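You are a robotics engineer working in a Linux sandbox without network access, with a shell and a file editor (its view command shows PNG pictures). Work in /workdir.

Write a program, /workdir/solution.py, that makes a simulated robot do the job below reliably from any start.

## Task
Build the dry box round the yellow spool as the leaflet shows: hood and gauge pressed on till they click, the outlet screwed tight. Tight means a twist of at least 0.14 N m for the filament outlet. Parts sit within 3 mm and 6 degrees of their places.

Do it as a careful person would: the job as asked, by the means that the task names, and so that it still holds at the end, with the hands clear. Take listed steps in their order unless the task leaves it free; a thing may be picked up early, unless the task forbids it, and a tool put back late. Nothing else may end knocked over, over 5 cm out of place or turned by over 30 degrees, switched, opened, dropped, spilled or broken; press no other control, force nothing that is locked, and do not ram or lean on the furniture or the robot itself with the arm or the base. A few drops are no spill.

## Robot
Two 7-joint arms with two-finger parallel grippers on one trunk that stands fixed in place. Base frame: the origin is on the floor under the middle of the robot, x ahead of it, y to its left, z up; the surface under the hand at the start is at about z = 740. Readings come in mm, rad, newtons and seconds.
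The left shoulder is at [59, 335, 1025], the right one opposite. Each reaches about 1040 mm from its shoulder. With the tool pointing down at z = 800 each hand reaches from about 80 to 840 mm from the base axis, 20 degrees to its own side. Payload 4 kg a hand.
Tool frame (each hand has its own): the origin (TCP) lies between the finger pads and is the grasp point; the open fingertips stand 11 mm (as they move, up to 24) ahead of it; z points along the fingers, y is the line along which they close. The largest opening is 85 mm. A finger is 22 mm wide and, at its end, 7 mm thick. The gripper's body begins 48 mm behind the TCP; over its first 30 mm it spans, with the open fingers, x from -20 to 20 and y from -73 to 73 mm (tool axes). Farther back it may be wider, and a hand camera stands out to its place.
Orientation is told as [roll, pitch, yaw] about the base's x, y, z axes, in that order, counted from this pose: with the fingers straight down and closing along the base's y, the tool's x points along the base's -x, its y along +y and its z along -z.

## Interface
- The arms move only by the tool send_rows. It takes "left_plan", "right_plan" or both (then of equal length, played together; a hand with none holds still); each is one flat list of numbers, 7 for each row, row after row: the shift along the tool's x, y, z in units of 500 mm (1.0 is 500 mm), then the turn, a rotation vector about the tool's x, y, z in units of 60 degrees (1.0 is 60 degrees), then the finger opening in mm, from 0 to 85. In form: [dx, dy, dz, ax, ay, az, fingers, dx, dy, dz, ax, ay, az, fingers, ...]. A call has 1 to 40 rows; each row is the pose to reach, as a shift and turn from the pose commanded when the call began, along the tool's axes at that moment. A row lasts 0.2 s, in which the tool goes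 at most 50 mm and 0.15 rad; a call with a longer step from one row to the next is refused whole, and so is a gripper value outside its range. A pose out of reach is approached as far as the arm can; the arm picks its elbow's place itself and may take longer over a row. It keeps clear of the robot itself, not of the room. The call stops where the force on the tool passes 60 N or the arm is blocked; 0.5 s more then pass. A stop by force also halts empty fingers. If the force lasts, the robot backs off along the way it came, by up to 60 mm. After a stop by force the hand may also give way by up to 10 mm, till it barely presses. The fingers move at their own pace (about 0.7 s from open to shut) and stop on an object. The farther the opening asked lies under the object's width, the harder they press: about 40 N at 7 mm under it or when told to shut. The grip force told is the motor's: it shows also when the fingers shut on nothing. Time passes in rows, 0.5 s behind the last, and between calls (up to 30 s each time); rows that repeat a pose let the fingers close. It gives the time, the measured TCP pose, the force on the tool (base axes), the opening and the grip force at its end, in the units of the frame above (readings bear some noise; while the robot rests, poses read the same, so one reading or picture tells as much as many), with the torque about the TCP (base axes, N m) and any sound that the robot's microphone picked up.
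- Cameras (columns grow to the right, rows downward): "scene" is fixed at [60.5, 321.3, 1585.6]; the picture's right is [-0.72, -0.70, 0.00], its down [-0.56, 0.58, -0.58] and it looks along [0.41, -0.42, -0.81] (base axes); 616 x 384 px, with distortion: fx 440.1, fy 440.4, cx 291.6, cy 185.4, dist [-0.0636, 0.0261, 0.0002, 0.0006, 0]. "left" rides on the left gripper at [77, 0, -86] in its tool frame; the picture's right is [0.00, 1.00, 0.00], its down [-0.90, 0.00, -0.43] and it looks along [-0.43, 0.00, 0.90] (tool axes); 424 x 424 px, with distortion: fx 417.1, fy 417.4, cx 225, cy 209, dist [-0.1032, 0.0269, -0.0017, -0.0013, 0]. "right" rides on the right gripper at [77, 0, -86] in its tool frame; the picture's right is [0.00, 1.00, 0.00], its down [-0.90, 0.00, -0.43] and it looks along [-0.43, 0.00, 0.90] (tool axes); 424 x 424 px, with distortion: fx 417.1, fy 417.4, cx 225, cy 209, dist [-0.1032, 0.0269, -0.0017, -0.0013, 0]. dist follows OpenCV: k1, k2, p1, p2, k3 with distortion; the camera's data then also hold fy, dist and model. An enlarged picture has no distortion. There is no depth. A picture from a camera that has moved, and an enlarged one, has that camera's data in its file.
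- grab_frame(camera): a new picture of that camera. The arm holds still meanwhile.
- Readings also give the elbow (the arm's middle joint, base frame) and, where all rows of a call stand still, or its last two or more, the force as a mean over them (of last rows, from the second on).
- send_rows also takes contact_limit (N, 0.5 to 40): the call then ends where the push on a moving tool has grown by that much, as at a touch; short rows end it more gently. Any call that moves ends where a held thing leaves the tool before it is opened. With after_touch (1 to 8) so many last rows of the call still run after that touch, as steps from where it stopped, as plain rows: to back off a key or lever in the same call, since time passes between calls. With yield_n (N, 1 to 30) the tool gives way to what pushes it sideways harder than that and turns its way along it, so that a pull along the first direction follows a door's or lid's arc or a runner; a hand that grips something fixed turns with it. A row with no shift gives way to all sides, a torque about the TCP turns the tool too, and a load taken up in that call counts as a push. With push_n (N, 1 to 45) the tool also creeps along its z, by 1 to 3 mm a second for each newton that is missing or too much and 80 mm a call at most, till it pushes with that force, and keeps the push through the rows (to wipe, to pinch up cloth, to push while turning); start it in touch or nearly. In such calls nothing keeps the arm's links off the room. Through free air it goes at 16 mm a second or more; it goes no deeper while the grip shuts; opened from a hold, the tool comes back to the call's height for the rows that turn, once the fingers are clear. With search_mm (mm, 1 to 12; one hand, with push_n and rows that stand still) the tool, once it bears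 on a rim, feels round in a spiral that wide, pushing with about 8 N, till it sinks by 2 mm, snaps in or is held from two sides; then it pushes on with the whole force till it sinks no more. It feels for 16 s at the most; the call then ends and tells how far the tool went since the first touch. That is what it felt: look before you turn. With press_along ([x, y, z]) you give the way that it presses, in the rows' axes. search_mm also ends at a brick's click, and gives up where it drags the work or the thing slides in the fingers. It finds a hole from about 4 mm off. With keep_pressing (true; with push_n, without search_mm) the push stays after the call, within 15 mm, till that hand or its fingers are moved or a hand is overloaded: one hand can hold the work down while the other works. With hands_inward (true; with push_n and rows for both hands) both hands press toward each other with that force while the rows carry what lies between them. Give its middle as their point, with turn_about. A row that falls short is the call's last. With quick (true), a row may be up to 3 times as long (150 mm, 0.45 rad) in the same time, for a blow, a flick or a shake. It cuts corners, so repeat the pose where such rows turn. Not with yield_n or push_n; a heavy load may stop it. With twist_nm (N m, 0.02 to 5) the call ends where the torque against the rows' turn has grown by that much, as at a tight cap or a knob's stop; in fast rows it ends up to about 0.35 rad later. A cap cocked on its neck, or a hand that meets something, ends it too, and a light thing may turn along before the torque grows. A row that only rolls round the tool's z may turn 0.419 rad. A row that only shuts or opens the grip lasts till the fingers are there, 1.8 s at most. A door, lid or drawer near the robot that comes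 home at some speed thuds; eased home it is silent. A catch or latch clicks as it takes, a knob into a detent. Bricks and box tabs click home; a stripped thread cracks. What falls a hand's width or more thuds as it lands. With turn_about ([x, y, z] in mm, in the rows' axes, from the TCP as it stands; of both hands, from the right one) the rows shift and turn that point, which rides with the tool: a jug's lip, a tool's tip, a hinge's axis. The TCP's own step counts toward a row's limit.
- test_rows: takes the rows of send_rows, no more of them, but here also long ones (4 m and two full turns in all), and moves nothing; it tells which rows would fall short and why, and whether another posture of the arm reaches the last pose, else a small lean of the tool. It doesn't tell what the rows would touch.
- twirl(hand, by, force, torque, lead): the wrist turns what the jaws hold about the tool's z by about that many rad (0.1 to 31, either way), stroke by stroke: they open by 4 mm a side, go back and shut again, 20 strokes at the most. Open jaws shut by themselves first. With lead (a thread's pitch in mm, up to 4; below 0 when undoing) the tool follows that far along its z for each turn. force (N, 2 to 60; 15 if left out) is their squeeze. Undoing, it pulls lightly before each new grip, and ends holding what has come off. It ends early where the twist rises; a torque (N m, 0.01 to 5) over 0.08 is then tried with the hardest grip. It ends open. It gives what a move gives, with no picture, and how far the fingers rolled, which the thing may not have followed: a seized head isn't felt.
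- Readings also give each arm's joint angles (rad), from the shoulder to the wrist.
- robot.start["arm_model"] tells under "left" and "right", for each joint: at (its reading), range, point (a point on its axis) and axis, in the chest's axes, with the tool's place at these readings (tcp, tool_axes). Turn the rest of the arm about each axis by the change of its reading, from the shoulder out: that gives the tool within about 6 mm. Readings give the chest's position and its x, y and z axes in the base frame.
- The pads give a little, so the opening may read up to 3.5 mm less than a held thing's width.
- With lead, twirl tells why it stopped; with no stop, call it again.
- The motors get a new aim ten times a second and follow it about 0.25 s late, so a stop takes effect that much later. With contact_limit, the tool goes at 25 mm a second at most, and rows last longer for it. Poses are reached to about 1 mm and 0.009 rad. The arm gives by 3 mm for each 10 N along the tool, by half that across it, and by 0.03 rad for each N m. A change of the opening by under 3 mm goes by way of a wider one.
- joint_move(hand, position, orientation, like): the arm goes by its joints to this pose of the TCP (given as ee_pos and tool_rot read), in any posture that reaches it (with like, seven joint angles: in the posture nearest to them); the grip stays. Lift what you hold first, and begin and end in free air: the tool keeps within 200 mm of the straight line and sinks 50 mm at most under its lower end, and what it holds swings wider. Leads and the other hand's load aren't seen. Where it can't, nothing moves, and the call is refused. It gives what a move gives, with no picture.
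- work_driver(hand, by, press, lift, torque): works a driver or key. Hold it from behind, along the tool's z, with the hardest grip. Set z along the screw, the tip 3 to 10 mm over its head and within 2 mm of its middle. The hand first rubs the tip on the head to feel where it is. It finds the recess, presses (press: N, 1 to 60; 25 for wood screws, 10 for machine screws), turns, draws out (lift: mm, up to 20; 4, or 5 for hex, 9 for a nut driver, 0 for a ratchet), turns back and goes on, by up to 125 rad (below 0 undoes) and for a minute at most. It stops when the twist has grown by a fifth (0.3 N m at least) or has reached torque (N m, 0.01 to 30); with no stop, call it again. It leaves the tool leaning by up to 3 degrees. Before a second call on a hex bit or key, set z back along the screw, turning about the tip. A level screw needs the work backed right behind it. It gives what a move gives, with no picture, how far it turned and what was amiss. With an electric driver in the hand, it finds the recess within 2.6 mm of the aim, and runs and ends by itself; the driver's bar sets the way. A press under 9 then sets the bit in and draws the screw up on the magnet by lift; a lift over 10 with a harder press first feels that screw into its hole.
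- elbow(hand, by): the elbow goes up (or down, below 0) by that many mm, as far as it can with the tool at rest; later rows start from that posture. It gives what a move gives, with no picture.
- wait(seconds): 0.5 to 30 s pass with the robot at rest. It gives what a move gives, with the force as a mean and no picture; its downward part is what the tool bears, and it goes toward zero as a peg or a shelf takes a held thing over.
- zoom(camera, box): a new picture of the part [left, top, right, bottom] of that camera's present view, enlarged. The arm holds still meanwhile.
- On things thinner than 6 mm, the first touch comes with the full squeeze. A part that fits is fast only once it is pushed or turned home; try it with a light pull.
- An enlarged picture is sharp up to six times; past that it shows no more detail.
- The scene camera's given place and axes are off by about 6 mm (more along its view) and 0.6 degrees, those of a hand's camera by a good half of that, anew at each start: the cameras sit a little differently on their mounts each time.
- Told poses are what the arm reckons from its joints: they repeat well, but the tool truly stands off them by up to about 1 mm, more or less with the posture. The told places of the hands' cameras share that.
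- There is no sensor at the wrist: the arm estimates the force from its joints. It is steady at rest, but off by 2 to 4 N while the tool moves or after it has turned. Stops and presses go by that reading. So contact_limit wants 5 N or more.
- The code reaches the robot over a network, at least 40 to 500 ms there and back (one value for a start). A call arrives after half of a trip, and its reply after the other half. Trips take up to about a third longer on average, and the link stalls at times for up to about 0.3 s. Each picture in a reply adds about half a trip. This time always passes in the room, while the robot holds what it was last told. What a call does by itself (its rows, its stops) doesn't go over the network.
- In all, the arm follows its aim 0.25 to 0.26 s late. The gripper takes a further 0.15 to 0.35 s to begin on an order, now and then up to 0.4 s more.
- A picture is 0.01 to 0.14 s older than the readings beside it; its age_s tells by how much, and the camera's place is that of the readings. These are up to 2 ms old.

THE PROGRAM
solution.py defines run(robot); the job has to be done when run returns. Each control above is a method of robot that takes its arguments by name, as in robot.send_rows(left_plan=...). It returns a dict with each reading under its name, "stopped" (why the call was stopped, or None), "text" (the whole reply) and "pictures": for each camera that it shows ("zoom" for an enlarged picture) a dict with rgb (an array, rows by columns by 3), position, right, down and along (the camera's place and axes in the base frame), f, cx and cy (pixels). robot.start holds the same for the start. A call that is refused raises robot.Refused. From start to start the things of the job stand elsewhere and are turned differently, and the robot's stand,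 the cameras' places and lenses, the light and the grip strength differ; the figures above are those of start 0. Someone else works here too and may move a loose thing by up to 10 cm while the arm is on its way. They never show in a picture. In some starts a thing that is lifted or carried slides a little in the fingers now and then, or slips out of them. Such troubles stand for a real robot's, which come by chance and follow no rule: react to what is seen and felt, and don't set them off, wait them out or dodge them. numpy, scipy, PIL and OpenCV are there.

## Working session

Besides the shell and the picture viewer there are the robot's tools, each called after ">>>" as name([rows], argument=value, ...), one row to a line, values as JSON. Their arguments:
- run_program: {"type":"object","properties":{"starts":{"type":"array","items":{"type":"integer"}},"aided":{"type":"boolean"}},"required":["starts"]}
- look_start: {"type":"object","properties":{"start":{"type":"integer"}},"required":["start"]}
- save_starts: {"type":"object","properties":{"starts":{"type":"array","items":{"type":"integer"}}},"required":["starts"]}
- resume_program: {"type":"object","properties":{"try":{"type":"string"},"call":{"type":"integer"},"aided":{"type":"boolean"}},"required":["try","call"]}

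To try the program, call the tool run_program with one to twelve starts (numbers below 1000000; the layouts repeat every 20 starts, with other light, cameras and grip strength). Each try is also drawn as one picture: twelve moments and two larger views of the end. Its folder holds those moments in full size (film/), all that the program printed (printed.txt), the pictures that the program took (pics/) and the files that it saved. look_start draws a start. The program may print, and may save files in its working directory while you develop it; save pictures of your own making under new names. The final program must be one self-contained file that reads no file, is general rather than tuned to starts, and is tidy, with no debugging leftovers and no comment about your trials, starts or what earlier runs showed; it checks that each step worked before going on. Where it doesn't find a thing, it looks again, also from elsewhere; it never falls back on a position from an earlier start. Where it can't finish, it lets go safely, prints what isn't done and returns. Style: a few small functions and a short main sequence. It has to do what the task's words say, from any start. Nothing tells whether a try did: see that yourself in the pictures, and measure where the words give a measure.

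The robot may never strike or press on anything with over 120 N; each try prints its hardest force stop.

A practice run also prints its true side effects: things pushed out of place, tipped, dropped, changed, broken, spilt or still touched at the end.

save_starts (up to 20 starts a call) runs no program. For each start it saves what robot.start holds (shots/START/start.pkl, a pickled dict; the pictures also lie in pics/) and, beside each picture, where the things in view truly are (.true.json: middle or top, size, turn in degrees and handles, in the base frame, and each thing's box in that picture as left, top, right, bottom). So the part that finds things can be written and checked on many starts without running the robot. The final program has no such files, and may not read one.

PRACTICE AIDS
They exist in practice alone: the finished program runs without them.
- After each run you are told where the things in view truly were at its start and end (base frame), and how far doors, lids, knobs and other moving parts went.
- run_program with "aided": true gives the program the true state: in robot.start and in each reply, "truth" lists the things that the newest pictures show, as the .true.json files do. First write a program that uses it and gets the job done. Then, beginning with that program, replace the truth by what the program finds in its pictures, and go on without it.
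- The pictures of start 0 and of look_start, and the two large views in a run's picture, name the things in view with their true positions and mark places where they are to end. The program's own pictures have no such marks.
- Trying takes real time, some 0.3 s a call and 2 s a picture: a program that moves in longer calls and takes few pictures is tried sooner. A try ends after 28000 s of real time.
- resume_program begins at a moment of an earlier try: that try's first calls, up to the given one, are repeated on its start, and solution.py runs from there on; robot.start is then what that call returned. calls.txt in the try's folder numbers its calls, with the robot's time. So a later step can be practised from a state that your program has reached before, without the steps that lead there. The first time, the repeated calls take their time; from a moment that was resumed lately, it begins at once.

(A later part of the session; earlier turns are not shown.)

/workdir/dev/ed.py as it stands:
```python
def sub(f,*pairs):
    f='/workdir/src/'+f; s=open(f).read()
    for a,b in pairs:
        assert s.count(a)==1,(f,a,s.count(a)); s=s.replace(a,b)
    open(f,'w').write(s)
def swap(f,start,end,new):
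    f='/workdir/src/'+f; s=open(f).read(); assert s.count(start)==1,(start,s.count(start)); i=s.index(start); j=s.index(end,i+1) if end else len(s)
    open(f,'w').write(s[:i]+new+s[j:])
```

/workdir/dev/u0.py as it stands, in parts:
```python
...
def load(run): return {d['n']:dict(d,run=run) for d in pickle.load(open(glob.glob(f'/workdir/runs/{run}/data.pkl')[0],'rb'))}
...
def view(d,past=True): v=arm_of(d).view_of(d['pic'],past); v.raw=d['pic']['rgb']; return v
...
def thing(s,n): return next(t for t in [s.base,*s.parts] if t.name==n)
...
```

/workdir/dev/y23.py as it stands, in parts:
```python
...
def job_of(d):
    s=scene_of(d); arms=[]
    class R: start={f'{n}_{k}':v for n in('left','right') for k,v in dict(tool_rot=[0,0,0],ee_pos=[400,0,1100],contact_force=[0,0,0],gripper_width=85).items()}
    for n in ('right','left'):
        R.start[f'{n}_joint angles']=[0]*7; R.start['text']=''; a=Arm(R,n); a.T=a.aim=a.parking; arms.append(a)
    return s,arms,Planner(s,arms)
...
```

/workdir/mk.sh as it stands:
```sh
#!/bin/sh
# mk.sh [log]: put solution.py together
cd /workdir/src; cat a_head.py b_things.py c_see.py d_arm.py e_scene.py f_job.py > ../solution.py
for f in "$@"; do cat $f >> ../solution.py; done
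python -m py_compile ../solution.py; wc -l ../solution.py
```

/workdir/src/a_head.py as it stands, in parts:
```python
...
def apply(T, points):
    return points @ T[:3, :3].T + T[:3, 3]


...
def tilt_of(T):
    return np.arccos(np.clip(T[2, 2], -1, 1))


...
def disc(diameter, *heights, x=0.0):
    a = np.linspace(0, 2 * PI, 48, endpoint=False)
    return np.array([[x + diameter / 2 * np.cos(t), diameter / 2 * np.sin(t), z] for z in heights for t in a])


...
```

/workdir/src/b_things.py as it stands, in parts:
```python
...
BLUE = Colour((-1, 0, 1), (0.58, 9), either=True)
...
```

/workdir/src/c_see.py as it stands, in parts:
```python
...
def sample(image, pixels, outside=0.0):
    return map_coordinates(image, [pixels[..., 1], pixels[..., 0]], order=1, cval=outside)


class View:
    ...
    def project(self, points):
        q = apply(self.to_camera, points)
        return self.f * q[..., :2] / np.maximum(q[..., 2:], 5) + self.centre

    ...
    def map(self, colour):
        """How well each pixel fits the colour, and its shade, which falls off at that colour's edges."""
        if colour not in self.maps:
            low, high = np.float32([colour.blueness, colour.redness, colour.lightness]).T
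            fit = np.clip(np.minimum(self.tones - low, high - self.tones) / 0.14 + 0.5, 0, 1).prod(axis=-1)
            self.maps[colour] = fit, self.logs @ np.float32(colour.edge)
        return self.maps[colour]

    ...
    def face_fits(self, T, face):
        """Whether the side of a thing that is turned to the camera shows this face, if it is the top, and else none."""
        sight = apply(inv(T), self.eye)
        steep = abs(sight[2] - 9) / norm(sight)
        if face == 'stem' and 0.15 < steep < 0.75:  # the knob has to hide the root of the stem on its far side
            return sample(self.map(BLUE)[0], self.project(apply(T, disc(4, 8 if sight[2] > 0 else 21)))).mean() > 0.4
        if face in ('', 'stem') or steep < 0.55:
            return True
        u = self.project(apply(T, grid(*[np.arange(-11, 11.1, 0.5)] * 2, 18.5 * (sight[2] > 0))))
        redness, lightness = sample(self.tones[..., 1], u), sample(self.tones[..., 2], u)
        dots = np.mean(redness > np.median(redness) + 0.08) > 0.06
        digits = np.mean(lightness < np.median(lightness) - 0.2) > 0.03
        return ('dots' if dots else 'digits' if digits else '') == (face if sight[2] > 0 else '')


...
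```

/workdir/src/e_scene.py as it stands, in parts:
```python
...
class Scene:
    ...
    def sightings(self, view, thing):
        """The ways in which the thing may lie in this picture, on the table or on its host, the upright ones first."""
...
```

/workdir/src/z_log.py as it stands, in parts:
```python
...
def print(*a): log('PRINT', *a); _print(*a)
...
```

```bash
cd /workdir/dev; cat > y33.py <<'E'
from y23 import *
S=pickle.load(open('/tmp/outlets.pkl','rb'))
for d in S:
    t=[t for t in d['truth'] if t['name']=='filament outlet']
    if not t or t[0]['tilt']<15: continue
    t=t[0]; s,arms,P=job_of(d); o=thing(s,'outlet')
    if o.T is None: continue
    v=view(d)
    for sc,T in s.sightings(v,o):
        if sc>.65:
            sight=apply(inv(T),v.eye); steep=(sight[2]-14)/norm(sight)
            print(d['run'],d['n'],t['tilt'],'sc %.2f tilt %3.0f steep %5.2f'%(sc,np.degrees(tilt_of(T)),steep),'RIGHT' if abs(np.degrees(tilt_of(T))-t['tilt'])<15 else 'wrong',
              np.array([sample(v.map(BLUE)[0],v.project(apply(T,disc(3,8.9-k if steep>0 else 19.8+k)))).mean() for k in (0,1,2,3,4)]))
E
python y33.py
```

```text
036_start8 401 90 sc 0.74 tilt  80 steep -0.01 RIGHT [1.   1.   1.   0.12 0.11]
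036_start8 405 90 sc 0.80 tilt  90 steep  0.58 RIGHT [1. 1. 1. 1. 1.]
036_start8 408 90 sc 0.80 tilt  89 steep  0.59 RIGHT [1. 1. 1. 1. 1.]
036_start8 411 90 sc 0.82 tilt  90 steep  0.58 RIGHT [1. 1. 1. 1. 1.]
036_start8 414 90 sc 0.82 tilt  90 steep  0.57 RIGHT [1. 1. 1. 1. 1.]
036_start8 417 90 sc 0.82 tilt  90 steep  0.58 RIGHT [1. 1. 1. 1. 1.]
036_start8 420 90 sc 0.83 tilt  90 steep  0.57 RIGHT [1. 1. 1. 1. 1.]
038_start27 253 90 sc 0.67 tilt  90 steep  0.12 RIGHT [1.   1.   0.08 0.   0.  ]
038_start27 255 90 sc 0.79 tilt  50 steep  0.38 wrong [0.4 0.  0.  0.  0. ]
038_start27 255 90 sc 0.71 tilt  86 steep  0.37 RIGHT [1. 1. 1. 1. 1.]
038_start27 257 90 sc 0.80 tilt  50 steep  0.38 wrong [0.28 0.   0.   0.   0.  ]
038_start27 259 90 sc 0.85 tilt  90 steep -0.13 RIGHT [1.   1.   1.   0.27 0.  ]
038_start32 265 42 sc 0.79 tilt  30 steep  0.68 RIGHT [1. 1. 1. 1. 1.]
038_start32 265 42 sc 0.98 tilt  41 steep  0.53 RIGHT [1. 1. 1. 1. 1.]
038_start32 265 42 sc 0.72 tilt 107 steep -0.56 wrong [0.21 0.   0.   0.   0.  ]
038_start32 265 42 sc 0.65 tilt 135 steep -0.49 wrong [1. 1. 1. 1. 1.]
038_start32 267 42 sc 0.70 tilt  15 steep  0.73 wrong [1. 1. 1. 1. 1.]
038_start32 267 42 sc 0.95 tilt  41 steep  0.42 RIGHT [1. 1. 1. 1. 1.]
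038_start32 267 42 sc 0.74 tilt  90 steep -0.41 wrong [0.53 0.   0.   0.   0.  ]
038_start32 267 42 sc 0.69 tilt 135 steep -0.36 wrong [1. 1. 1. 1. 1.]
045_start55 225 42 sc 0.78 tilt   0 steep  0.92 wrong [0.77 0.75 0.73 0.7  0.67]
045_start55 225 42 sc 0.99 tilt  43 steep  0.76 RIGHT [1. 1. 1. 1. 1.]
045_start55 225 42 sc 0.73 tilt 135 steep -0.84 wrong [1. 1. 1. 1. 1.]
045_start55 225 42 sc 0.70 tilt 173 steep -1.08 wrong [0.76 0.75 0.75 0.75 0.75]
045_start55 227 42 sc 0.96 tilt  41 steep  0.54 RIGHT [1. 1. 1. 1. 1.]
045_start55 227 42 sc 0.78 tilt 135 steep -0.49 wrong [1. 1. 1. 1. 1.]
045_start55 229 42 sc 0.85 tilt   0 steep  0.90 wrong [0.28 0.12 0.13 0.12 0.11]
045_start55 229 42 sc 0.97 tilt  43 steep  0.83 RIGHT [1. 1. 1. 1. 1.]
045_start55 229 42 sc 0.78 tilt 135 steep -0.93 wrong [1. 1. 1. 1. 1.]
045_start55 229 42 sc 0.76 tilt 180 steep -1.04 wrong [0.17 0.13 0.12 0.11 0.11]
050_start65 399 90 sc 0.81 tilt  94 steep -0.33 RIGHT [1. 1. 1. 1. 1.]
050_start65 401 90 sc 0.82 tilt  48 steep  0.39 wrong [0.93 0.34 0.   0.   0.  ]
050_start65 401 90 sc 0.73 tilt  86 steep  0.38 RIGHT [1. 1. 1. 1. 1.]
050_start65 405 90 sc 0.71 tilt  90 steep  0.25 RIGHT [1.   1.   1.   1.   0.44]
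050_start65 408 90 sc 0.90 tilt  85 steep  0.06 RIGHT [1.   0.96 0.   0.   0.  ]
050_start65 411 90 sc 0.85 tilt  49 steep  0.39 wrong [0.93 0.35 0.   0.   0.  ]
050_start65 411 90 sc 0.84 tilt  94 steep -0.38 RIGHT [1. 1. 1. 1. 1.]
050_start65 415 90 sc 0.72 tilt  90 steep  0.24 RIGHT [1.   1.   1.   1.   0.29]
050_start65 418 90 sc 0.77 tilt  90 steep  0.24 RIGHT [1.   1.   1.   0.99 0.02]
050_start97 286 90 sc 0.76 tilt  55 steep  0.36 wrong [0.48 0.   0.   0.   0.  ]
050_start97 286 90 sc 0.77 tilt  86 steep  0.36 RIGHT [1. 1. 1. 1. 1.]
050_start97 289 90 sc 0.78 tilt  56 steep  0.36 wrong [0.51 0.   0.   0.   0.  ]
050_start97 289 90 sc 0.76 tilt  86 steep  0.36 RIGHT [1. 1. 1. 1. 1.]
050_start97 292 90 sc 0.78 tilt  56 steep  0.35 wrong [0.46 0.   0.   0.   0.  ]
050_start97 292 90 sc 0.76 tilt  86 steep  0.36 RIGHT [1. 1. 1. 1. 1.]
050_start97 295 90 sc 0.77 tilt  56 steep  0.36 wrong [0.46 0.   0.   0.   0.  ]
050_start97 295 90 sc 0.77 tilt  86 steep  0.36 RIGHT [1. 1. 1. 1. 1.]
050_start97 298 90 sc 0.75 tilt  55 steep  0.36 wrong [0.5 0.  0.  0.  0. ]
050_start97 298 90 sc 0.74 tilt  86 steep  0.36 RIGHT [1. 1. 1. 1. 1.]
050_start97 301 90 sc 0.75 tilt  56 steep  0.36 wrong [0.56 0.   0.   0.   0.  ]
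050_start97 301 90 sc 0.74 tilt  86 steep  0.39 RIGHT [1. 1. 1. 1. 1.]
```

```bash
cd /workdir/dev; python - <<'E'
from ed import *
sub('c_see.py',("0.15 < steep < 0.75","0.22 < steep < 0.75"),("disc(4, 8 if sight[2] > 0 else 21)","disc(3, 7 if sight[2] > 0 else 22)"))
E
cd ..; ./mk.sh
```

```text
1277 ../solution.py
```

>>> run_program(starts=[100,101,102,103,104,105,106,107,108,109,110,111])

```text
start 100: the program ran to its end; ended at 709 s after 320 calls; force stops 0; side effects: none; picture: runs/051_start100/film.png
truly, at the start (base frame, mm): dry box base middle [402.0, -61.0, 760.0], turned 29.0 degrees; spool roller middle [298.0, 64.0, 753.0], turned -63.0 degrees; spool roller middle [368.0, 143.0, 753.0], turned -86.0 degrees; desiccant pod middle [259.0, -204.0, 749.0], turned -137.0 degrees; small filament spool middle [482.0, 127.0, 817.0], turned -59.0 degrees; dry box hood middle [415.0, -293.0, 840.0], turned 109.0 degrees; humidity gauge middle [302.0, -309.0, 749.0], turned 146.0 degrees; filament outlet middle [272.0, -139.0, 754.0], turned -17.0 degrees; spool chock middle [482.0, 127.0, 753.0], turned -59.0 degrees; dry box leaflet middle [733.0, 0.0, 873.0], turned -86.0 degrees; red motor lead middle [399.0, -500.0, 743.0]; outlet stand middle [275.0, -80.0, 747.0], turned -90.0 degrees; red plug middle [275.0, -474.0, 746.0], turned 90.0 degrees
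truly, at the end (base frame, mm): dry box base middle [402.0, -62.0, 760.0], turned 28.0 degrees; spool roller middle [439.0, -41.0, 774.0], turned -152.0 degrees; spool roller middle [364.0, -81.0, 774.0], turned 28.0 degrees; desiccant pod middle [402.0, -62.0, 759.0], turned -94.0 degrees; small filament spool middle [402.0, -62.0, 842.0], turned -152.0 degrees; dry box hood middle [402.0, -62.0, 850.0], turned -152.0 degrees; humidity gauge middle [446.0, -38.0, 931.0], turned 176.0 degrees; filament outlet middle [354.0, -87.0, 936.0], turned 67.0 degrees; red motor lead middle [399.0, -500.0, 743.0]; red plug middle [275.0, -526.0, 746.0], turned 90.0 degrees; red plug middle [275.0, -474.0, 746.0], turned 90.0 degrees; green plug middle [311.0, -669.0, 746.0], turned 0.0 degrees; green plug middle [259.0, -669.0, 746.0], turned 0.0 degrees; stepper driver unit middle [410.0, -765.0, 757.0], turned -90.0 degrees; motor test rig middle [510.0, -765.0, 776.0], turned -90.0 degrees
Trouble with the roller: the fingers missed it
The dry box is built.

start 101: the program ran to its end; ended at 610 s after 303 calls; force stops 0; side effects: none; picture: runs/051_start101/film.png
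truly, at the start (base frame, mm): dry box base middle [433.0, -3.0, 760.0], turned -98.0 degrees; spool roller middle [349.0, 153.0, 753.0], turned -79.0 degrees; spool roller middle [352.0, 285.0, 753.0], turned -95.0 degrees; desiccant pod middle [432.0, -282.0, 749.0], turned -86.0 degrees; small filament spool middle [590.0, 191.0, 817.0], turned -13.0 degrees; dry box hood middle [550.0, -147.0, 840.0], turned 93.0 degrees; humidity gauge middle [345.0, -260.0, 749.0], turned -96.0 degrees; filament outlet middle [335.0, 48.0, 754.0], turned 71.0 degrees; outlet stand middle [325.0, -30.0, 747.0], turned -90.0 degrees; dry box leaflet middle [813.0, -95.0, 873.0], turned -93.0 degrees; red motor lead middle [449.0, -450.0, 743.0]; spool chock middle [590.0, 191.0, 753.0], turned -13.0 degrees
truly, at the end (base frame, mm): dry box base middle [433.0, -2.0, 760.0], turned -98.0 degrees; spool roller middle [439.0, 40.0, 774.0], turned -98.0 degrees; spool roller middle [427.0, -44.0, 774.0], turned 82.0 degrees; small filament spool middle [434.0, -2.0, 842.0], turned -98.0 degrees; dry box hood middle [433.0, -2.0, 850.0], turned 82.0 degrees; humidity gauge middle [426.0, -52.0, 931.0], turned -78.0 degrees; filament outlet middle [441.0, 51.0, 936.0], turned -171.0 degrees; red plug middle [325.0, -476.0, 746.0], turned 90.0 degrees; green plug middle [361.0, -620.0, 746.0], turned 0.0 degrees; red motor lead middle [449.0, -450.0, 743.0]; red plug middle [325.0, -424.0, 746.0], turned 90.0 degrees; green plug middle [309.0, -620.0, 746.0], turned 0.0 degrees; stepper driver unit middle [460.0, -715.0, 757.0], turned -90.0 degrees; green motor lead middle [335.0, -744.0, 743.0]; motor test rig middle [560.0, -715.0, 776.0], turned -90.0 degrees
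Trouble with the roller: the fingers missed it
The dry box is built.

start 102: the program ran to its end; ended at 693 s after 305 calls; force stops 0; side effects: none; picture: runs/051_start102/film.png
truly, at the start (base frame, mm): dry box base middle [519.0, -28.0, 760.0], turned -93.0 degrees; spool roller middle [365.0, 57.0, 753.0], turned -106.0 degrees; spool roller middle [524.0, 233.0, 753.0], turned -63.0 degrees; desiccant pod middle [669.0, -34.0, 749.0], turned -88.0 degrees; small filament spool middle [595.0, 139.0, 817.0], turned -18.0 degrees; dry box hood middle [514.0, -245.0, 840.0], turned -100.0 degrees; humidity gauge middle [410.0, -263.0, 749.0], turned -172.0 degrees; filament outlet middle [433.0, -17.0, 754.0], turned -174.0 degrees; spool chock middle [595.0, 139.0, 753.0], turned -18.0 degrees; outlet stand middle [375.0, -80.0, 747.0], turned -90.0 degrees; dry box leaflet middle [844.0, -42.0, 873.0], turned -83.0 degrees
truly, at the end (base frame, mm): dry box base middle [520.0, -28.0, 760.0], turned -93.0 degrees; spool roller middle [522.0, 14.0, 774.0], turned -93.0 degrees; desiccant pod middle [519.0, -28.0, 759.0], turned -76.0 degrees; small filament spool middle [520.0, -28.0, 842.0], turned -93.0 degrees; dry box hood middle [520.0, -28.0, 850.0], turned -93.0 degrees; filament outlet middle [517.0, -82.0, 936.0], turned 158.0 degrees; red plug middle [375.0, -526.0, 746.0], turned 90.0 degrees; red plug middle [375.0, -474.0, 746.0], turned 90.0 degrees; red motor lead middle [499.0, -500.0, 743.0]; green plug middle [359.0, -669.0, 746.0], turned 0.0 degrees; green plug middle [411.0, -669.0, 746.0], turned 0.0 degrees; stepper driver unit middle [510.0, -765.0, 757.0], turned -90.0 degrees
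The dry box is built.

start 103: the program ran to its end; ended at 1092 s after 462 calls; force stops 0; side effects: none; picture: runs/051_start103/film.png
truly, at the start (base frame, mm): dry box base middle [605.0, -83.0, 760.0], turned -78.0 degrees; spool roller middle [357.0, 205.0, 753.0], turned -128.0 degrees; spool roller middle [454.0, 196.0, 753.0], turned -100.0 degrees; desiccant pod middle [501.0, 112.0, 749.0], turned 90.0 degrees; small filament spool middle [554.0, 290.0, 817.0], turned -6.0 degrees; dry box hood middle [484.0, -151.0, 840.0], turned 87.0 degrees; humidity gauge middle [363.0, -163.0, 749.0], turned -130.0 degrees; filament outlet middle [439.0, 316.0, 754.0], turned -119.0 degrees; spool chock middle [554.0, 290.0, 753.0], turned -6.0 degrees; red motor lead middle [499.0, -400.0, 743.0]; red plug middle [375.0, -374.0, 746.0], turned 90.0 degrees; outlet stand middle [375.0, 20.0, 747.0], turned -90.0 degrees; dry box leaflet middle [828.0, -30.0, 873.0], turned -101.0 degrees
truly, at the end (base frame, mm): dry box base middle [615.0, -78.0, 760.0], turned -87.0 degrees; spool roller middle [614.0, -36.0, 774.0], turned 93.0 degrees; spool roller middle [617.0, -120.0, 774.0], turned -87.0 degrees; desiccant pod middle [615.0, -78.0, 759.0], turned -55.0 degrees; small filament spool middle [616.0, -78.0, 842.0], turned -87.0 degrees; dry box hood middle [615.0, -78.0, 850.0], turned 93.0 degrees; filament outlet middle [613.0, -24.0, 936.0], turned 108.0 degrees; green plug middle [359.0, -569.0, 746.0], turned 0.0 degrees; green plug middle [411.0, -569.0, 746.0], turned 0.0 degrees; red plug middle [375.0, -426.0, 746.0], turned 90.0 degrees; stepper driver unit middle [510.0, -665.0, 757.0], turned -90.0 degrees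; red motor lead middle [499.0, -400.0, 743.0]; green motor lead middle [385.0, -694.0, 743.0]; motor test rig middle [610.0, -665.0, 776.0], turned -90.0 degrees
Trouble with the outlet: it does not get tight
Trouble with the outlet: the fingers met something on the way to it
The dry box is built.

start 104: the program ran to its end; ended at 577 s after 297 calls; force stops 0; side effects: none; picture: runs/051_start104/film.png
truly, at the start (base frame, mm): dry box base middle [551.0, 27.0, 760.0], turned 165.0 degrees; spool roller middle [342.0, 73.0, 753.0], turned -122.0 degrees; spool roller middle [320.0, 165.0, 753.0], turned -93.0 degrees; desiccant pod middle [377.0, -250.0, 749.0], turned 117.0 degrees; small filament spool middle [486.0, 197.0, 817.0], turned -11.0 degrees; dry box hood middle [539.0, -293.0, 840.0], turned -48.0 degrees; humidity gauge middle [308.0, -108.0, 749.0], turned 142.0 degrees; filament outlet middle [421.0, -102.0, 754.0], turned -47.0 degrees; spool chock middle [486.0, 197.0, 753.0], turned -11.0 degrees; outlet stand middle [325.0, -30.0, 747.0], turned -90.0 degrees; red motor lead middle [449.0, -450.0, 743.0]; dry box leaflet middle [808.0, -9.0, 873.0], turned -94.0 degrees; red plug middle [325.0, -424.0, 746.0], turned 90.0 degrees; red plug middle [325.0, -476.0, 746.0], turned 90.0 degrees
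truly, at the end (base frame, mm): dry box base middle [551.0, 27.0, 760.0], turned 164.0 degrees; small filament spool middle [551.0, 27.0, 842.0], turned -16.0 degrees; dry box hood middle [551.0, 27.0, 850.0], turned 165.0 degrees; filament outlet middle [499.0, 42.0, 936.0], turned 168.0 degrees; red plug middle [325.0, -476.0, 746.0], turned 90.0 degrees; green plug middle [361.0, -620.0, 746.0], turned 0.0 degrees; red plug middle [325.0, -424.0, 746.0], turned 90.0 degrees; red motor lead middle [449.0, -450.0, 743.0]; green plug middle [309.0, -620.0, 746.0], turned 0.0 degrees; stepper driver unit middle [460.0, -715.0, 757.0], turned -90.0 degrees; green motor lead middle [335.0, -744.0, 743.0]; motor test rig middle [560.0, -715.0, 776.0], turned -90.0 degrees
Trouble with the roller: the fingers missed it
The dry box is built.

start 105: the program ran to its end; ended at 731 s after 373 calls; force stops 0; side effects: none; picture: runs/051_start105/film.png
truly, at the start (base frame, mm): dry box base middle [588.0, -30.0, 760.0], turned 81.0 degrees; spool roller middle [355.0, 73.0, 753.0], turned -125.0 degrees; spool roller middle [469.0, 128.0, 753.0], turned -65.0 degrees; desiccant pod middle [451.0, 36.0, 749.0], turned -152.0 degrees; small filament spool middle [578.0, 248.0, 817.0], turned -30.0 degrees; dry box hood middle [640.0, -319.0, 840.0], turned 114.0 degrees; humidity gauge middle [362.0, -270.0, 749.0], turned 61.0 degrees; filament outlet middle [434.0, -300.0, 754.0], turned 166.0 degrees; spool chock middle [578.0, 248.0, 753.0], turned -30.0 degrees; red motor lead middle [449.0, -450.0, 743.0]; outlet stand middle [325.0, -30.0, 747.0], turned -90.0 degrees; red plug middle [325.0, -424.0, 746.0], turned 90.0 degrees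; dry box leaflet middle [800.0, 41.0, 873.0], turned -82.0 degrees; red plug middle [325.0, -476.0, 746.0], turned 90.0 degrees
truly, at the end (base frame, mm): dry box base middle [588.0, -30.0, 760.0], turned 81.0 degrees; spool roller middle [595.0, 12.0, 774.0], turned -99.0 degrees; spool roller middle [581.0, -72.0, 774.0], turned 81.0 degrees; desiccant pod middle [587.0, -30.0, 759.0], turned -133.0 degrees; small filament spool middle [587.0, -30.0, 841.0], turned -99.0 degrees; dry box hood middle [588.0, -30.0, 850.0], turned -99.0 degrees; humidity gauge middle [596.0, 20.0, 931.0], turned 95.0 degrees; filament outlet middle [579.0, -83.0, 936.0], turned -75.0 degrees; red plug middle [325.0, -476.0, 746.0], turned 90.0 degrees; green plug middle [361.0, -619.0, 746.0], turned 0.0 degrees; red plug middle [325.0, -424.0, 746.0], turned 90.0 degrees; red motor lead middle [449.0, -450.0, 743.0]; green plug middle [309.0, -619.0, 746.0], turned 0.0 degrees; stepper driver unit middle [460.0, -715.0, 757.0], turned -90.0 degrees; green motor lead middle [335.0, -744.0, 743.0]; motor test rig middle [560.0, -715.0, 776.0], turned -90.0 degrees
Trouble with the roller: stopped in row 1 (left hand): the held thing left the tool
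Trouble with the roller: stopped in row 8 (right hand): the held thing left the tool
Trouble with the spool: stopped in row 35 (left hand): the held thing left the tool
The dry box is built.

start 106: the program ran to its end; ended at 603 s after 291 calls; force stops 0; side effects: none; picture: runs/051_start106/film.png
truly, at the start (base frame, mm): dry box base middle [504.0, 13.0, 760.0], turned -71.0 degrees; spool roller middle [387.0, 232.0, 753.0], turned -67.0 degrees; spool roller middle [314.0, 307.0, 753.0], turned -111.0 degrees; desiccant pod middle [379.0, 90.0, 749.0], turned 29.0 degrees; small filament spool middle [515.0, 300.0, 817.0], turned -47.0 degrees; dry box hood middle [366.0, -137.0, 840.0], turned -93.0 degrees; humidity gauge middle [274.0, -70.0, 749.0], turned 150.0 degrees; filament outlet middle [453.0, -189.0, 754.0], turned -57.0 degrees; outlet stand middle [275.0, 20.0, 747.0], turned -90.0 degrees; spool chock middle [515.0, 300.0, 753.0], turned -47.0 degrees; dry box leaflet middle [748.0, 134.0, 873.0], turned -96.0 degrees
truly, at the end (base frame, mm): dry box base middle [505.0, 13.0, 760.0], turned -71.0 degrees; spool roller middle [491.0, 53.0, 774.0], turned -71.0 degrees; spool roller middle [518.0, -27.0, 774.0], turned 109.0 degrees; desiccant pod middle [504.0, 13.0, 759.0], turned 21.0 degrees; small filament spool middle [505.0, 13.0, 842.0], turned -71.0 degrees; dry box hood middle [505.0, 13.0, 850.0], turned -71.0 degrees; humidity gauge middle [489.0, 60.0, 931.0], turned 136.0 degrees; filament outlet middle [522.0, -38.0, 936.0], turned -20.0 degrees; green plug middle [311.0, -569.0, 746.0], turned 0.0 degrees; stepper driver unit middle [410.0, -665.0, 757.0], turned -90.0 degrees; red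 motor lead middle [399.0, -400.0, 743.0]; green plug middle [259.0, -569.0, 746.0], turned 0.0 degrees; red plug middle [275.0, -426.0, 746.0], turned 90.0 degrees; motor test rig middle [510.0, -665.0, 776.0], turned -90.0 degrees; green motor lead middle [285.0, -694.0, 743.0]; spool chock middle [515.0, 300.0, 753.0], turned -47.0 degrees
The dry box is built.

start 107: the program ran to its end; ended at 766 s after 344 calls; force stops 0; side effects: none; picture: runs/051_start107/film.png
truly, at the start (base frame, mm): dry box base middle [551.0, 34.0, 760.0], turned -83.0 degrees; spool roller middle [417.0, 112.0, 753.0], turned -98.0 degrees; spool roller middle [527.0, 297.0, 753.0], turned -106.0 degrees; desiccant pod middle [650.0, -161.0, 749.0], turned -143.0 degrees; small filament spool middle [641.0, 253.0, 817.0], turned -52.0 degrees; dry box hood middle [609.0, -283.0, 840.0], turned -150.0 degrees; humidity gauge middle [436.0, 36.0, 749.0], turned -45.0 degrees; filament outlet middle [673.0, -77.0, 754.0], turned 126.0 degrees; outlet stand middle [425.0, -30.0, 747.0], turned -90.0 degrees; spool chock middle [641.0, 253.0, 753.0], turned -52.0 degrees; dry box leaflet middle [856.0, 10.0, 873.0], turned -89.0 degrees; red plug middle [425.0, -424.0, 746.0], turned 90.0 degrees; red motor lead middle [549.0, -450.0, 743.0]; red plug middle [425.0, -476.0, 746.0], turned 90.0 degrees
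truly, at the end (base frame, mm): dry box base middle [552.0, 34.0, 760.0], turned -83.0 degrees; spool roller middle [557.0, -8.0, 774.0], turned -83.0 degrees; spool roller middle [548.0, 76.0, 774.0], turned -83.0 degrees; desiccant pod middle [552.0, 34.0, 759.0], turned -167.0 degrees; small filament spool middle [552.0, 34.0, 842.0], turned -83.0 degrees; dry box hood middle [552.0, 34.0, 850.0], turned -83.0 degrees; humidity gauge middle [546.0, 83.0, 931.0], turned -2.0 degrees; filament outlet middle [558.0, -20.0, 936.0], turned -11.0 degrees; red plug middle [425.0, -476.0, 746.0], turned 90.0 degrees; green plug middle [409.0, -619.0, 746.0], turned 0.0 degrees; red plug middle [425.0, -424.0, 746.0], turned 90.0 degrees; green plug middle [461.0, -619.0, 746.0], turned 0.0 degrees; red motor lead middle [549.0, -450.0, 743.0]; green motor lead middle [435.0, -744.0, 743.0]; stepper driver unit middle [560.0, -715.0, 757.0], turned -90.0 degrees
Trouble with the gauge: the fingers missed it
The dry box is built.

start 108: the program ran to its end; ended at 710 s after 326 calls; force stops 0; side effects: none; picture: runs/051_start108/film.png
truly, at the start (base frame, mm): dry box base middle [588.0, 0.0, 760.0], turned -73.0 degrees; spool roller middle [413.0, 34.0, 753.0], turned -61.0 degrees; spool roller middle [499.0, 266.0, 753.0], turned -111.0 degrees; desiccant pod middle [466.0, -138.0, 749.0], turned 128.0 degrees; small filament spool middle [613.0, 246.0, 817.0], turned -48.0 degrees; dry box hood middle [637.0, -293.0, 840.0], turned 16.0 degrees; humidity gauge middle [611.0, -167.0, 749.0], turned 130.0 degrees; filament outlet middle [717.0, 139.0, 754.0], turned -129.0 degrees; spool chock middle [613.0, 246.0, 753.0],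 turned -48.0 degrees; outlet stand middle [425.0, -30.0, 747.0], turned -90.0 degrees; red plug middle [425.0, -424.0, 746.0], turned 90.0 degrees; red motor lead middle [549.0, -450.0, 743.0]; red plug middle [425.0, -476.0, 746.0], turned 90.0 degrees
truly, at the end (base frame, mm): dry box base middle [589.0, -1.0, 760.0], turned -74.0 degrees; spool roller middle [601.0, -41.0, 774.0], turned -74.0 degrees; small filament spool middle [589.0, -1.0, 841.0], turned -74.0 degrees; dry box hood middle [589.0, -1.0, 850.0], turned 107.0 degrees; humidity gauge middle [603.0, -49.0, 931.0], turned 142.0 degrees; filament outlet middle [574.0, 51.0, 936.0], turned -34.0 degrees; red plug middle [425.0, -476.0, 746.0], turned 90.0 degrees; red plug middle [425.0, -424.0, 746.0], turned 90.0 degrees; green plug middle [409.0, -620.0, 746.0], turned 0.0 degrees; green plug middle [461.0, -620.0, 746.0], turned 0.0 degrees; red motor lead middle [549.0, -450.0, 743.0]; green motor lead middle [435.0, -744.0, 743.0]; stepper driver unit middle [560.0, -715.0, 757.0], turned -90.0 degrees
Trouble with the roller: the fingers missed it
Trouble with the spool: it slid in the fingers
The dry box is built.

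start 109: the program ran to its end; ended at 653 s after 285 calls; force stops 0; side effects: none; picture: runs/051_start109/film.png
truly, at the start (base frame, mm): dry box base middle [393.0, -50.0, 760.0], turned -93.0 degrees; spool roller middle [406.0, 112.0, 753.0], turned -104.0 degrees; spool roller middle [286.0, 202.0, 753.0], turned -86.0 degrees; desiccant pod middle [524.0, -39.0, 749.0], turned 110.0 degrees; small filament spool middle [478.0, 201.0, 817.0], turned -22.0 degrees; dry box hood middle [505.0, -315.0, 840.0], turned 25.0 degrees; humidity gauge middle [303.0, -196.0, 749.0], turned 102.0 degrees; filament outlet middle [490.0, -128.0, 754.0], turned -94.0 degrees; spool chock middle [478.0, 201.0, 753.0], turned -22.0 degrees; outlet stand middle [275.0, -80.0, 747.0], turned -90.0 degrees; dry box leaflet middle [762.0, 57.0, 873.0], turned -88.0 degrees; red motor lead middle [399.0, -500.0, 743.0]
truly, at the end (base frame, mm): dry box base middle [393.0, -49.0, 760.0], turned -93.0 degrees; spool roller middle [395.0, -7.0, 774.0], turned -93.0 degrees; spool roller middle [392.0, -92.0, 774.0], turned -93.0 degrees; desiccant pod middle [392.0, -49.0, 759.0], turned 93.0 degrees; small filament spool middle [393.0, -49.0, 842.0], turned -93.0 degrees; dry box hood middle [393.0, -49.0, 850.0], turned 87.0 degrees; humidity gauge middle [390.0, -99.0, 931.0], turned 115.0 degrees; filament outlet middle [396.0, 5.0, 936.0], turned -72.0 degrees; red motor lead middle [399.0, -500.0, 743.0]; red plug middle [275.0, -526.0, 746.0], turned 90.0 degrees; red plug middle [275.0, -474.0, 746.0], turned 90.0 degrees; green plug middle [311.0, -670.0, 746.0], turned 0.0 degrees; green plug middle [259.0, -670.0, 746.0], turned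 0.0 degrees; stepper driver unit middle [410.0, -765.0, 757.0], turned -90.0 degrees; motor test rig middle [510.0, -765.0, 776.0], turned -90.0 degrees
The dry box is built.

start 110: the program ran to its end; ended at 710 s after 280 calls; force stops 0; side effects: none; picture: runs/051_start110/film.png
truly, at the start (base frame, mm): dry box base middle [459.0, -67.0, 760.0], turned 2.0 degrees; spool roller middle [319.0, 151.0, 753.0], turned -57.0 degrees; spool roller middle [323.0, 243.0, 753.0], turned -58.0 degrees; desiccant pod middle [305.0, -290.0, 749.0], turned -68.0 degrees; small filament spool middle [485.0, 208.0, 817.0], turned -28.0 degrees; dry box hood middle [535.0, -284.0, 840.0], turned 46.0 degrees; humidity gauge middle [357.0, 34.0, 749.0], turned -63.0 degrees; filament outlet middle [482.0, 79.0, 754.0], turned 79.0 degrees; dry box leaflet middle [768.0, -28.0, 873.0], turned -92.0 degrees; spool chock middle [485.0, 208.0, 753.0], turned -28.0 degrees; outlet stand middle [275.0, -30.0, 747.0], turned -90.0 degrees
truly, at the end (base frame, mm): dry box base middle [459.0, -67.0, 760.0], turned 2.0 degrees; spool roller middle [416.0, -69.0, 774.0], turned 2.0 degrees; desiccant pod middle [459.0, -68.0, 759.0], turned 14.0 degrees; small filament spool middle [458.0, -67.0, 842.0], turned 2.0 degrees; dry box hood middle [459.0, -67.0, 850.0], turned -178.0 degrees; humidity gauge middle [509.0, -65.0, 931.0], turned -87.0 degrees; filament outlet middle [405.0, -69.0, 936.0], turned 82.0 degrees; red motor lead middle [399.0, -450.0, 743.0]; red plug middle [275.0, -476.0, 746.0], turned 90.0 degrees; green plug middle [311.0, -620.0, 746.0], turned 0.0 degrees; red plug middle [275.0, -424.0, 746.0], turned 90.0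 degrees; green plug middle [259.0, -620.0, 746.0], turned 0.0 degrees; stepper driver unit middle [410.0, -715.0, 757.0], turned -90.0 degrees; motor test rig middle [510.0, -715.0, 776.0], turned -90.0 degrees; green motor lead middle [285.0, -744.0, 743.0]
The dry box is built.

start 111: the program ran to its end; ended at 614 s after 305 calls; force stops 0; side effects: none; picture: runs/051_start111/film.png
truly, at the start (base frame, mm): dry box base middle [541.0, 90.0, 760.0], turned 140.0 degrees; spool roller middle [312.0, 90.0, 753.0], turned -105.0 degrees; spool roller middle [318.0, 288.0, 753.0], turned -122.0 degrees; desiccant pod middle [361.0, -93.0, 749.0], turned 147.0 degrees; small filament spool middle [483.0, 300.0, 817.0], turned -34.0 degrees; dry box hood middle [328.0, -242.0, 840.0], turned 88.0 degrees; humidity gauge middle [557.0, -144.0, 749.0], turned -168.0 degrees; filament outlet middle [296.0, -55.0, 754.0], turned -139.0 degrees; spool chock middle [483.0, 300.0, 753.0], turned -34.0 degrees; outlet stand middle [325.0, 20.0, 747.0], turned -90.0 degrees; dry box leaflet middle [775.0, 98.0, 873.0], turned -93.0 degrees; red motor lead middle [449.0, -400.0, 743.0]
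truly, at the end (base frame, mm): dry box base middle [542.0, 90.0, 760.0], turned 140.0 degrees; spool roller middle [510.0, 117.0, 774.0], turned -40.0 degrees; desiccant pod middle [542.0, 89.0, 759.0], turned 59.0 degrees; small filament spool middle [542.0, 90.0, 842.0], turned -40.0 degrees; dry box hood middle [542.0, 90.0, 850.0], turned 140.0 degrees; humidity gauge middle [580.0, 58.0, 931.0], turned -149.0 degrees; filament outlet middle [500.0, 124.0, 936.0], turned -56.0 degrees; green plug middle [361.0, -569.0, 746.0], turned 0.0 degrees; green plug middle [309.0, -569.0, 746.0], turned 0.0 degrees; red plug middle [325.0, -426.0, 746.0], turned 90.0 degrees; stepper driver unit middle [460.0, -665.0, 757.0], turned -90.0 degrees; red motor lead middle [449.0, -400.0, 743.0]; red plug middle [325.0, -374.0, 746.0], turned 90.0 degrees; green motor lead middle [335.0, -694.0, 743.0]; motor test rig middle [560.0, -665.0, 776.0], turned -90.0 degrees; spool chock middle [483.0, 300.0, 753.0], turned -34.0 degrees
Trouble with the pod: stopped in row 21 (left hand): the held thing left the tool
The dry box is built.
```

```bash
cd /workdir; cp solution.py old/solution_051_12of12.py; cp -r src old/src_051; cat runs/051_start103/printed.txt; ls runs/051_start103/film runs/051_start103/pics | tr '\n' ' '; grep -n "twirl" runs/051_start103/calls.txt | cut -c1-60 | tr '\n' ';'
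```

```text
Trouble with the outlet: it does not get tight
Trouble with the outlet: the fingers met something on the way to it
The dry box is built.
runs/051_start103/film: 00_0s.png 01_38s.png 02_75s.png 03_113s.png 04_168s.png 05_244s.png 06_309s.png 07_437s.png 08_619s.png 09_786s.png 10_928s.png 11_1092s.png  runs/051_start103/pics: 000_left.json 000_left.png 000_right.json 000_right.png 000_scene.json 000_scene.png 006_zoom.json 006_zoom.png 007_zoom.json 007_zoom.png 010_zoom.json 010_zoom.png 011_zoom.json 011_zoom.png 012_zoom.json 012_zoom.png 014_zoom.json 014_zoom.png 015_zoom.json 015_zoom.png 016_zoom.json 016_zoom.png 017_zoom.json 017_zoom.png 019_zoom.json 019_zoom.png 023_zoom.json 023_zoom.png 024_zoom.json 024_zoom.png 025_zoom.json 025_zoom.png 028_zoom.json 028_zoom.png 029_zoom.json 029_zoom.png 030_zoom.json 030_zoom.png 032_zoom.json 032_zoom.png 033_zoom.json 033_zoom.png 034_zoom.json 034_zoom.png 035_zoom.json 035_zoom.png 036_zoom.json 036_zoom.png 037_zoom.json 037_zoom.png 039_zoom.json 039_zoom.png 040_zoom.json 040_zoom.png 041_zoom.json 041_zoom.png 043_zoom.json 043_zoom.png 044_zoom.json 044_zoom.png 045_zoom.json 045_zoom.png 047_zoom.json 047_zoom.png 048_zoom.json 048_zoom.png 049_zoom.json 049_zoom.png 054_zoom.json 054_zoom.png 055_zoom.json 055_zoom.png 056_zoom.json 056_zoom.png 057_zoom.json 057_zoom.png 060_zoom.json 060_zoom.png 061_zoom.json 061_zoom.png 062_zoom.json 062_zoom.png 063_zoom.json 063_zoom.png 066_zoom.json 066_zoom.png 068_zoom.json 068_zoom.png 074_zoom.json 074_zoom.png 077_zoom.json 077_zoom.png 078_zoom.json 078_zoom.png 080_zoom.json 080_zoom.png 094_zoom.json 094_zoom.png 096_zoom.json 096_zoom.png 099_zoom.json 099_zoom.png 101_zoom.json 101_zoom.png 107_zoom.json 107_zoom.png 110_zoom.json 110_zoom.png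 111_zoom.json 111_zoom.png 113_zoom.json 113_zoom.png 129_zoom.json 129_zoom.png 130_zoom.json 130_zoom.png 133_zoom.json 133_zoom.png 135_zoom.json 135_zoom.png 141_zoom.json 141_zoom.png 143_zoom.json 143_zoom.png 144_zoom.json 144_zoom.png 147_zoom.json 147_zoom.png 162_zoom.json 162_zoom.png 163_zoom.json 163_zoom.png 167_zoom.json 167_zoom.png 169_zoom.json 169_zoom.png 175_zoom.json 175_zoom.png 179_zoom.json 179_zoom.png 180_zoom.json 180_zoom.png 182_zoom.json 182_zoom.png 200_zoom.json 200_zoom.png 201_zoom.json 201_zoom.png 205_zoom.json 205_zoom.png 207_zoom.json 207_zoom.png 212_zoom.json 212_zoom.png 214_zoom.json 214_zoom.png 215_zoom.json 215_zoom.png 219_zoom.json 219_zoom.png 235_zoom.json 235_zoom.png 237_zoom.json 237_zoom.png 243_zoom.json 243_zoom.png 245_zoom.json 245_zoom.png 246_zoom.json 246_zoom.png 248_zoom.json 248_zoom.png 269_zoom.json 269_zoom.png 271_zoom.json 271_zoom.png 272_zoom.json 272_zoom.png 273_zoom.json 273_zoom.png 276_zoom.json 276_zoom.png 277_zoom.json 277_zoom.png 278_zoom.json 278_zoom.png 280_zoom.json 280_zoom.png 285_zoom.json 285_zoom.png 288_zoom.json 288_zoom.png 305_zoom.json 305_zoom.png 307_zoom.json 307_zoom.png 312_zoom.json 312_zoom.png 315_zoom.json 315_zoom.png 316_zoom.json 316_zoom.png 318_zoom.json 318_zoom.png 388_zoom.json 388_zoom.png 389_zoom.json 389_zoom.png 390_zoom.json 390_zoom.png 394_zoom.json 394_zoom.png 396_zoom.json 396_zoom.png 407_zoom.json 407_zoom.png 409_zoom.json 409_zoom.png 415_zoom.json 415_zoom.png 417_zoom.json 417_zoom.png 430_zoom.json 430_zoom.png 432_zoom.json 432_zoom.png 437_zoom.json 437_zoom.png 439_zoom.json 439_zoom.png 452_zoom.json 452_zoom.png 454_zoom.json 454_zoom.png 459_zoom.json 459_zoom.png 461_zoom.json 461_zoom.png 462_zoom.json 462_zoom.png 463_zoom.json 463_zoom.png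 465_zoom.json 465_zoom.png 466_zoom.json 466_zoom.png 468_zoom.json 468_zoom.png 292:292 468.3 s twirl;294:294 478.9 s twirl;296:296 489.4 s twirl;298:298 500.0 s twirl;300:300 510.6 s twirl;302:302 521.2 s twirl;304:304 532.1 s twirl;306:306 543.0 s twirl;308:308 553.9 s twirl;310:310 564.8 s twirl;312:312 575.6 s twirl;314:314 586.5 s twirl;316:316 597.1 s twirl;318:318 608.1 s twirl;320:320 619.1 s twirl;322:322 629.7 s twirl;324:324 640.5 s twirl;326:326 651.1 s twirl;328:328 661.7 s twirl;330:330 694.4 s twirl;332:332 704.6 s twirl;334:334 715.1 s twirl;431:431 927.8 s twirl;433:433 939.0 s twirl;435:435 949.6 s twirl;437:437 960.5 s twirl;439:439 972.0 s twirl;441:441 982.5 s twirl;443:443 993.4 s twirl;445:445 1004.9 s twirl;447:447 1015.5 s twirl;449:449 1027.0 s twirl;451:451 1038.5 s twirl;453:453 1056.1 s twirl;455:455 1062.5 s twirl;457:457 1068.8 s twirl;459:459 1081.7 s twirl;
```

View /workdir/runs/051_start103/film.png

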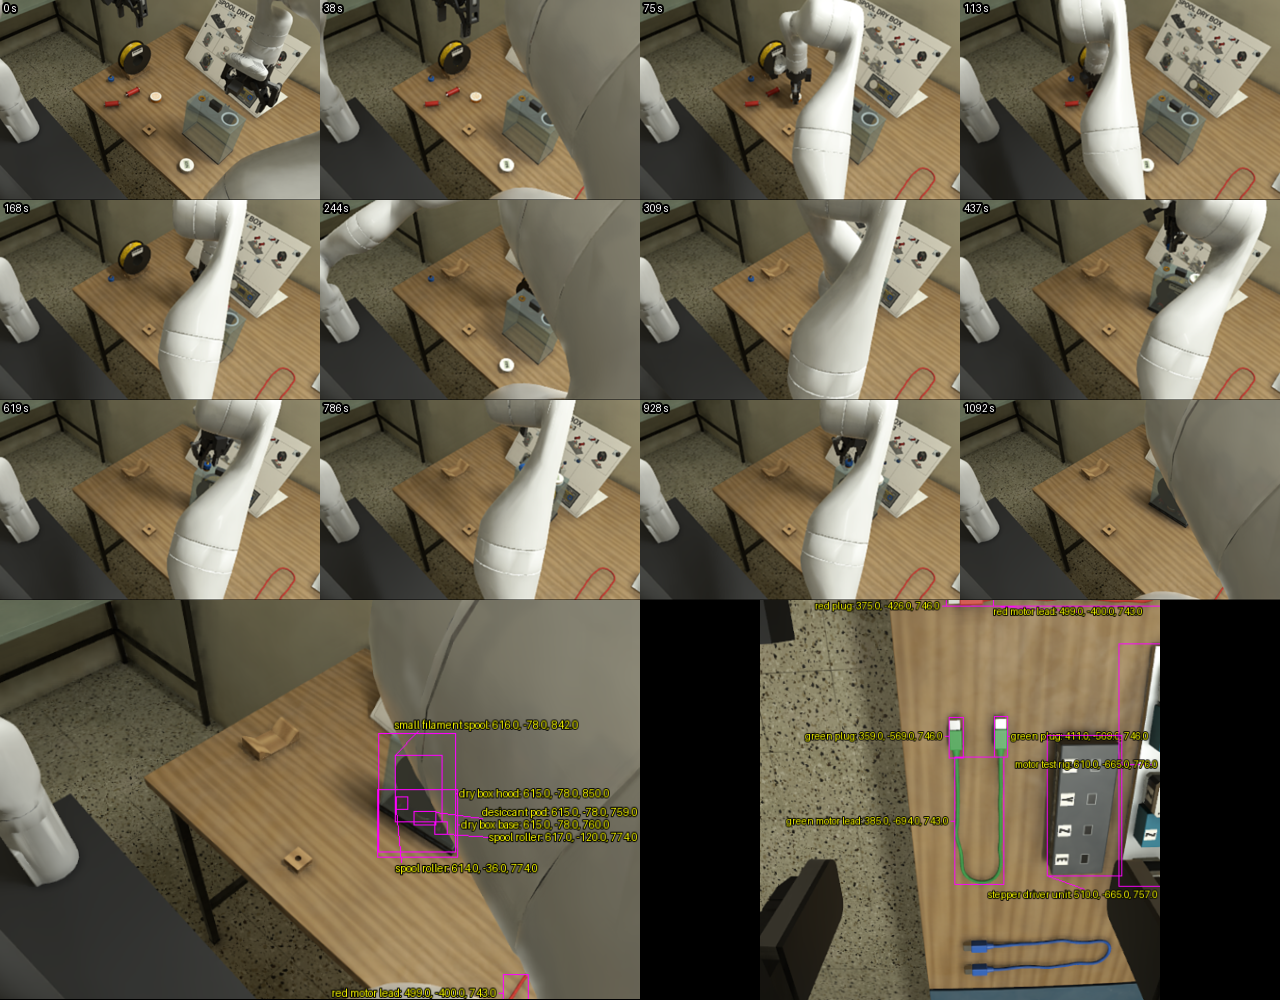

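```bash
cd /workdir; cat > dev/pics.py <<'E'
import sys,cv2,numpy as np,json,os
run=sys.argv[1]; S=int(os.environ.get('S',256)); ims=[]
for n in sys.argv[2:]:
    im=cv2.resize(cv2.imread(f'/workdir/runs/{run}/pics/{int(n):03d}_zoom.png'),(S,S),interpolation=cv2.INTER_AREA); cv2.putText(im,n,(2,14),0,.5,(255,0,255)); ims.append(im)
k=1280//S
while len(ims)%k: ims.append(ims[0]*0)
cv2.imwrite('/tmp/m.png',np.vstack([np.hstack(ims[i:i+k]) for i in range(0,len(ims),k)]))
E
python dev/pics.py 051_start103 288 305 307 312 315 316 318 388 389 390 394 396 407 409 415 417 430 432 437 439 452 454 459 461 462 463 465 466 468; sed -n '268,292p;328,345p' runs/051_start103/calls.txt | tr '\n' ';'; sed -n '346,432p' runs/051_start103/calls.txt | awk '{printf "%s %s %s;",$1,$2,substr($4,1,1)}'
```

```text
268 422.6 s zoom;269 424.7 s send_rows;270 426.5 s send_rows;271 427.9 s send_rows;272 429.3 s send_rows;273 429.4 s zoom;274 436.9 s send_rows;275 437.0 s zoom;276 437.7 s zoom;277 439.2 s send_rows;278 439.3 s zoom;279 441.4 s send_rows;280 442.4 s send_rows;281 443.8 s send_rows;282 445.1 s send_rows;283 446.6 s send_rows;284 447.9 s send_rows;285 449.3 s send_rows;286 450.7 s send_rows;287 452.1 s send_rows;288 455.3 s send_rows;289 456.3 s send_rows;290 457.7 s send_rows;291 460.9 s send_rows;292 468.3 s twirl;328 661.7 s twirl;329 664.9 s send_rows;330 694.4 s twirl;331 696.6 s send_rows;332 704.6 s twirl;333 707.8 s send_rows;334 715.1 s twirl;335 716.1 s send_rows;336 717.5 s send_rows;337 718.9 s send_rows;338 720.4 s send_rows;339 723.4 s send_rows;340 723.5 s zoom;341 725.7 s zoom;342 727.2 s zoom;343 739.9 s send_rows;344 747.7 s send_rows;345 747.8 s zoom;346 753.4 s;347 753.5 z;348 758.9 s;349 760.3 s;350 761.2 s;351 762.8 s;352 764.4 s;353 765.4 s;354 777.0 s;355 785.6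 s;356 787.0 s;357 787.1 z;358 794.7 s;359 794.8 z;360 802.0 s;361 804.0 s;362 805.8 s;363 807.4 s;364 808.8 s;365 808.9 z;366 814.6 s;367 814.9 z;368 817.0 s;369 818.0 s;370 819.4 s;371 820.8 s;372 822.2 s;373 823.5 s;374 824.5 s;375 825.9 s;376 827.3 s;377 829.1 s;378 835.1 s;379 835.2 z;380 841.7 s;381 841.8 z;382 847.1 s;383 848.9 s;384 850.4 s;385 851.8 s;386 851.9 z;387 856.1 s;388 856.2 z;389 857.5 s;390 858.5 s;391 859.9 s;392 861.2 s;393 862.6 s;394 864.0 s;395 865.0 s;396 866.7 s;397 868.3 s;398 869.8 s;399 873.7 s;400 873.8 z;401 875.5 s;402 875.6 z;403 877.8 s;404 879.5 s;405 881.1 s;406 882.6 s;407 882.8 z;408 888.1 s;409 888.2 z;410 888.4 z;411 888.6 z;412 895.1 s;413 895.2 z;414 895.4 z;415 896.9 s;416 896.9 z;417 898.4 s;418 899.4 s;419 900.8 s;420 902.2 s;421 903.6 s;422 905.0 s;423 906.4 s;424 907.8 s;425 909.1 s;426 910.5 s;427 913.7 s;428 914.7 s;429 916.3 s;430 919.5 s;431 927.8 t;432 931.0 s;
```

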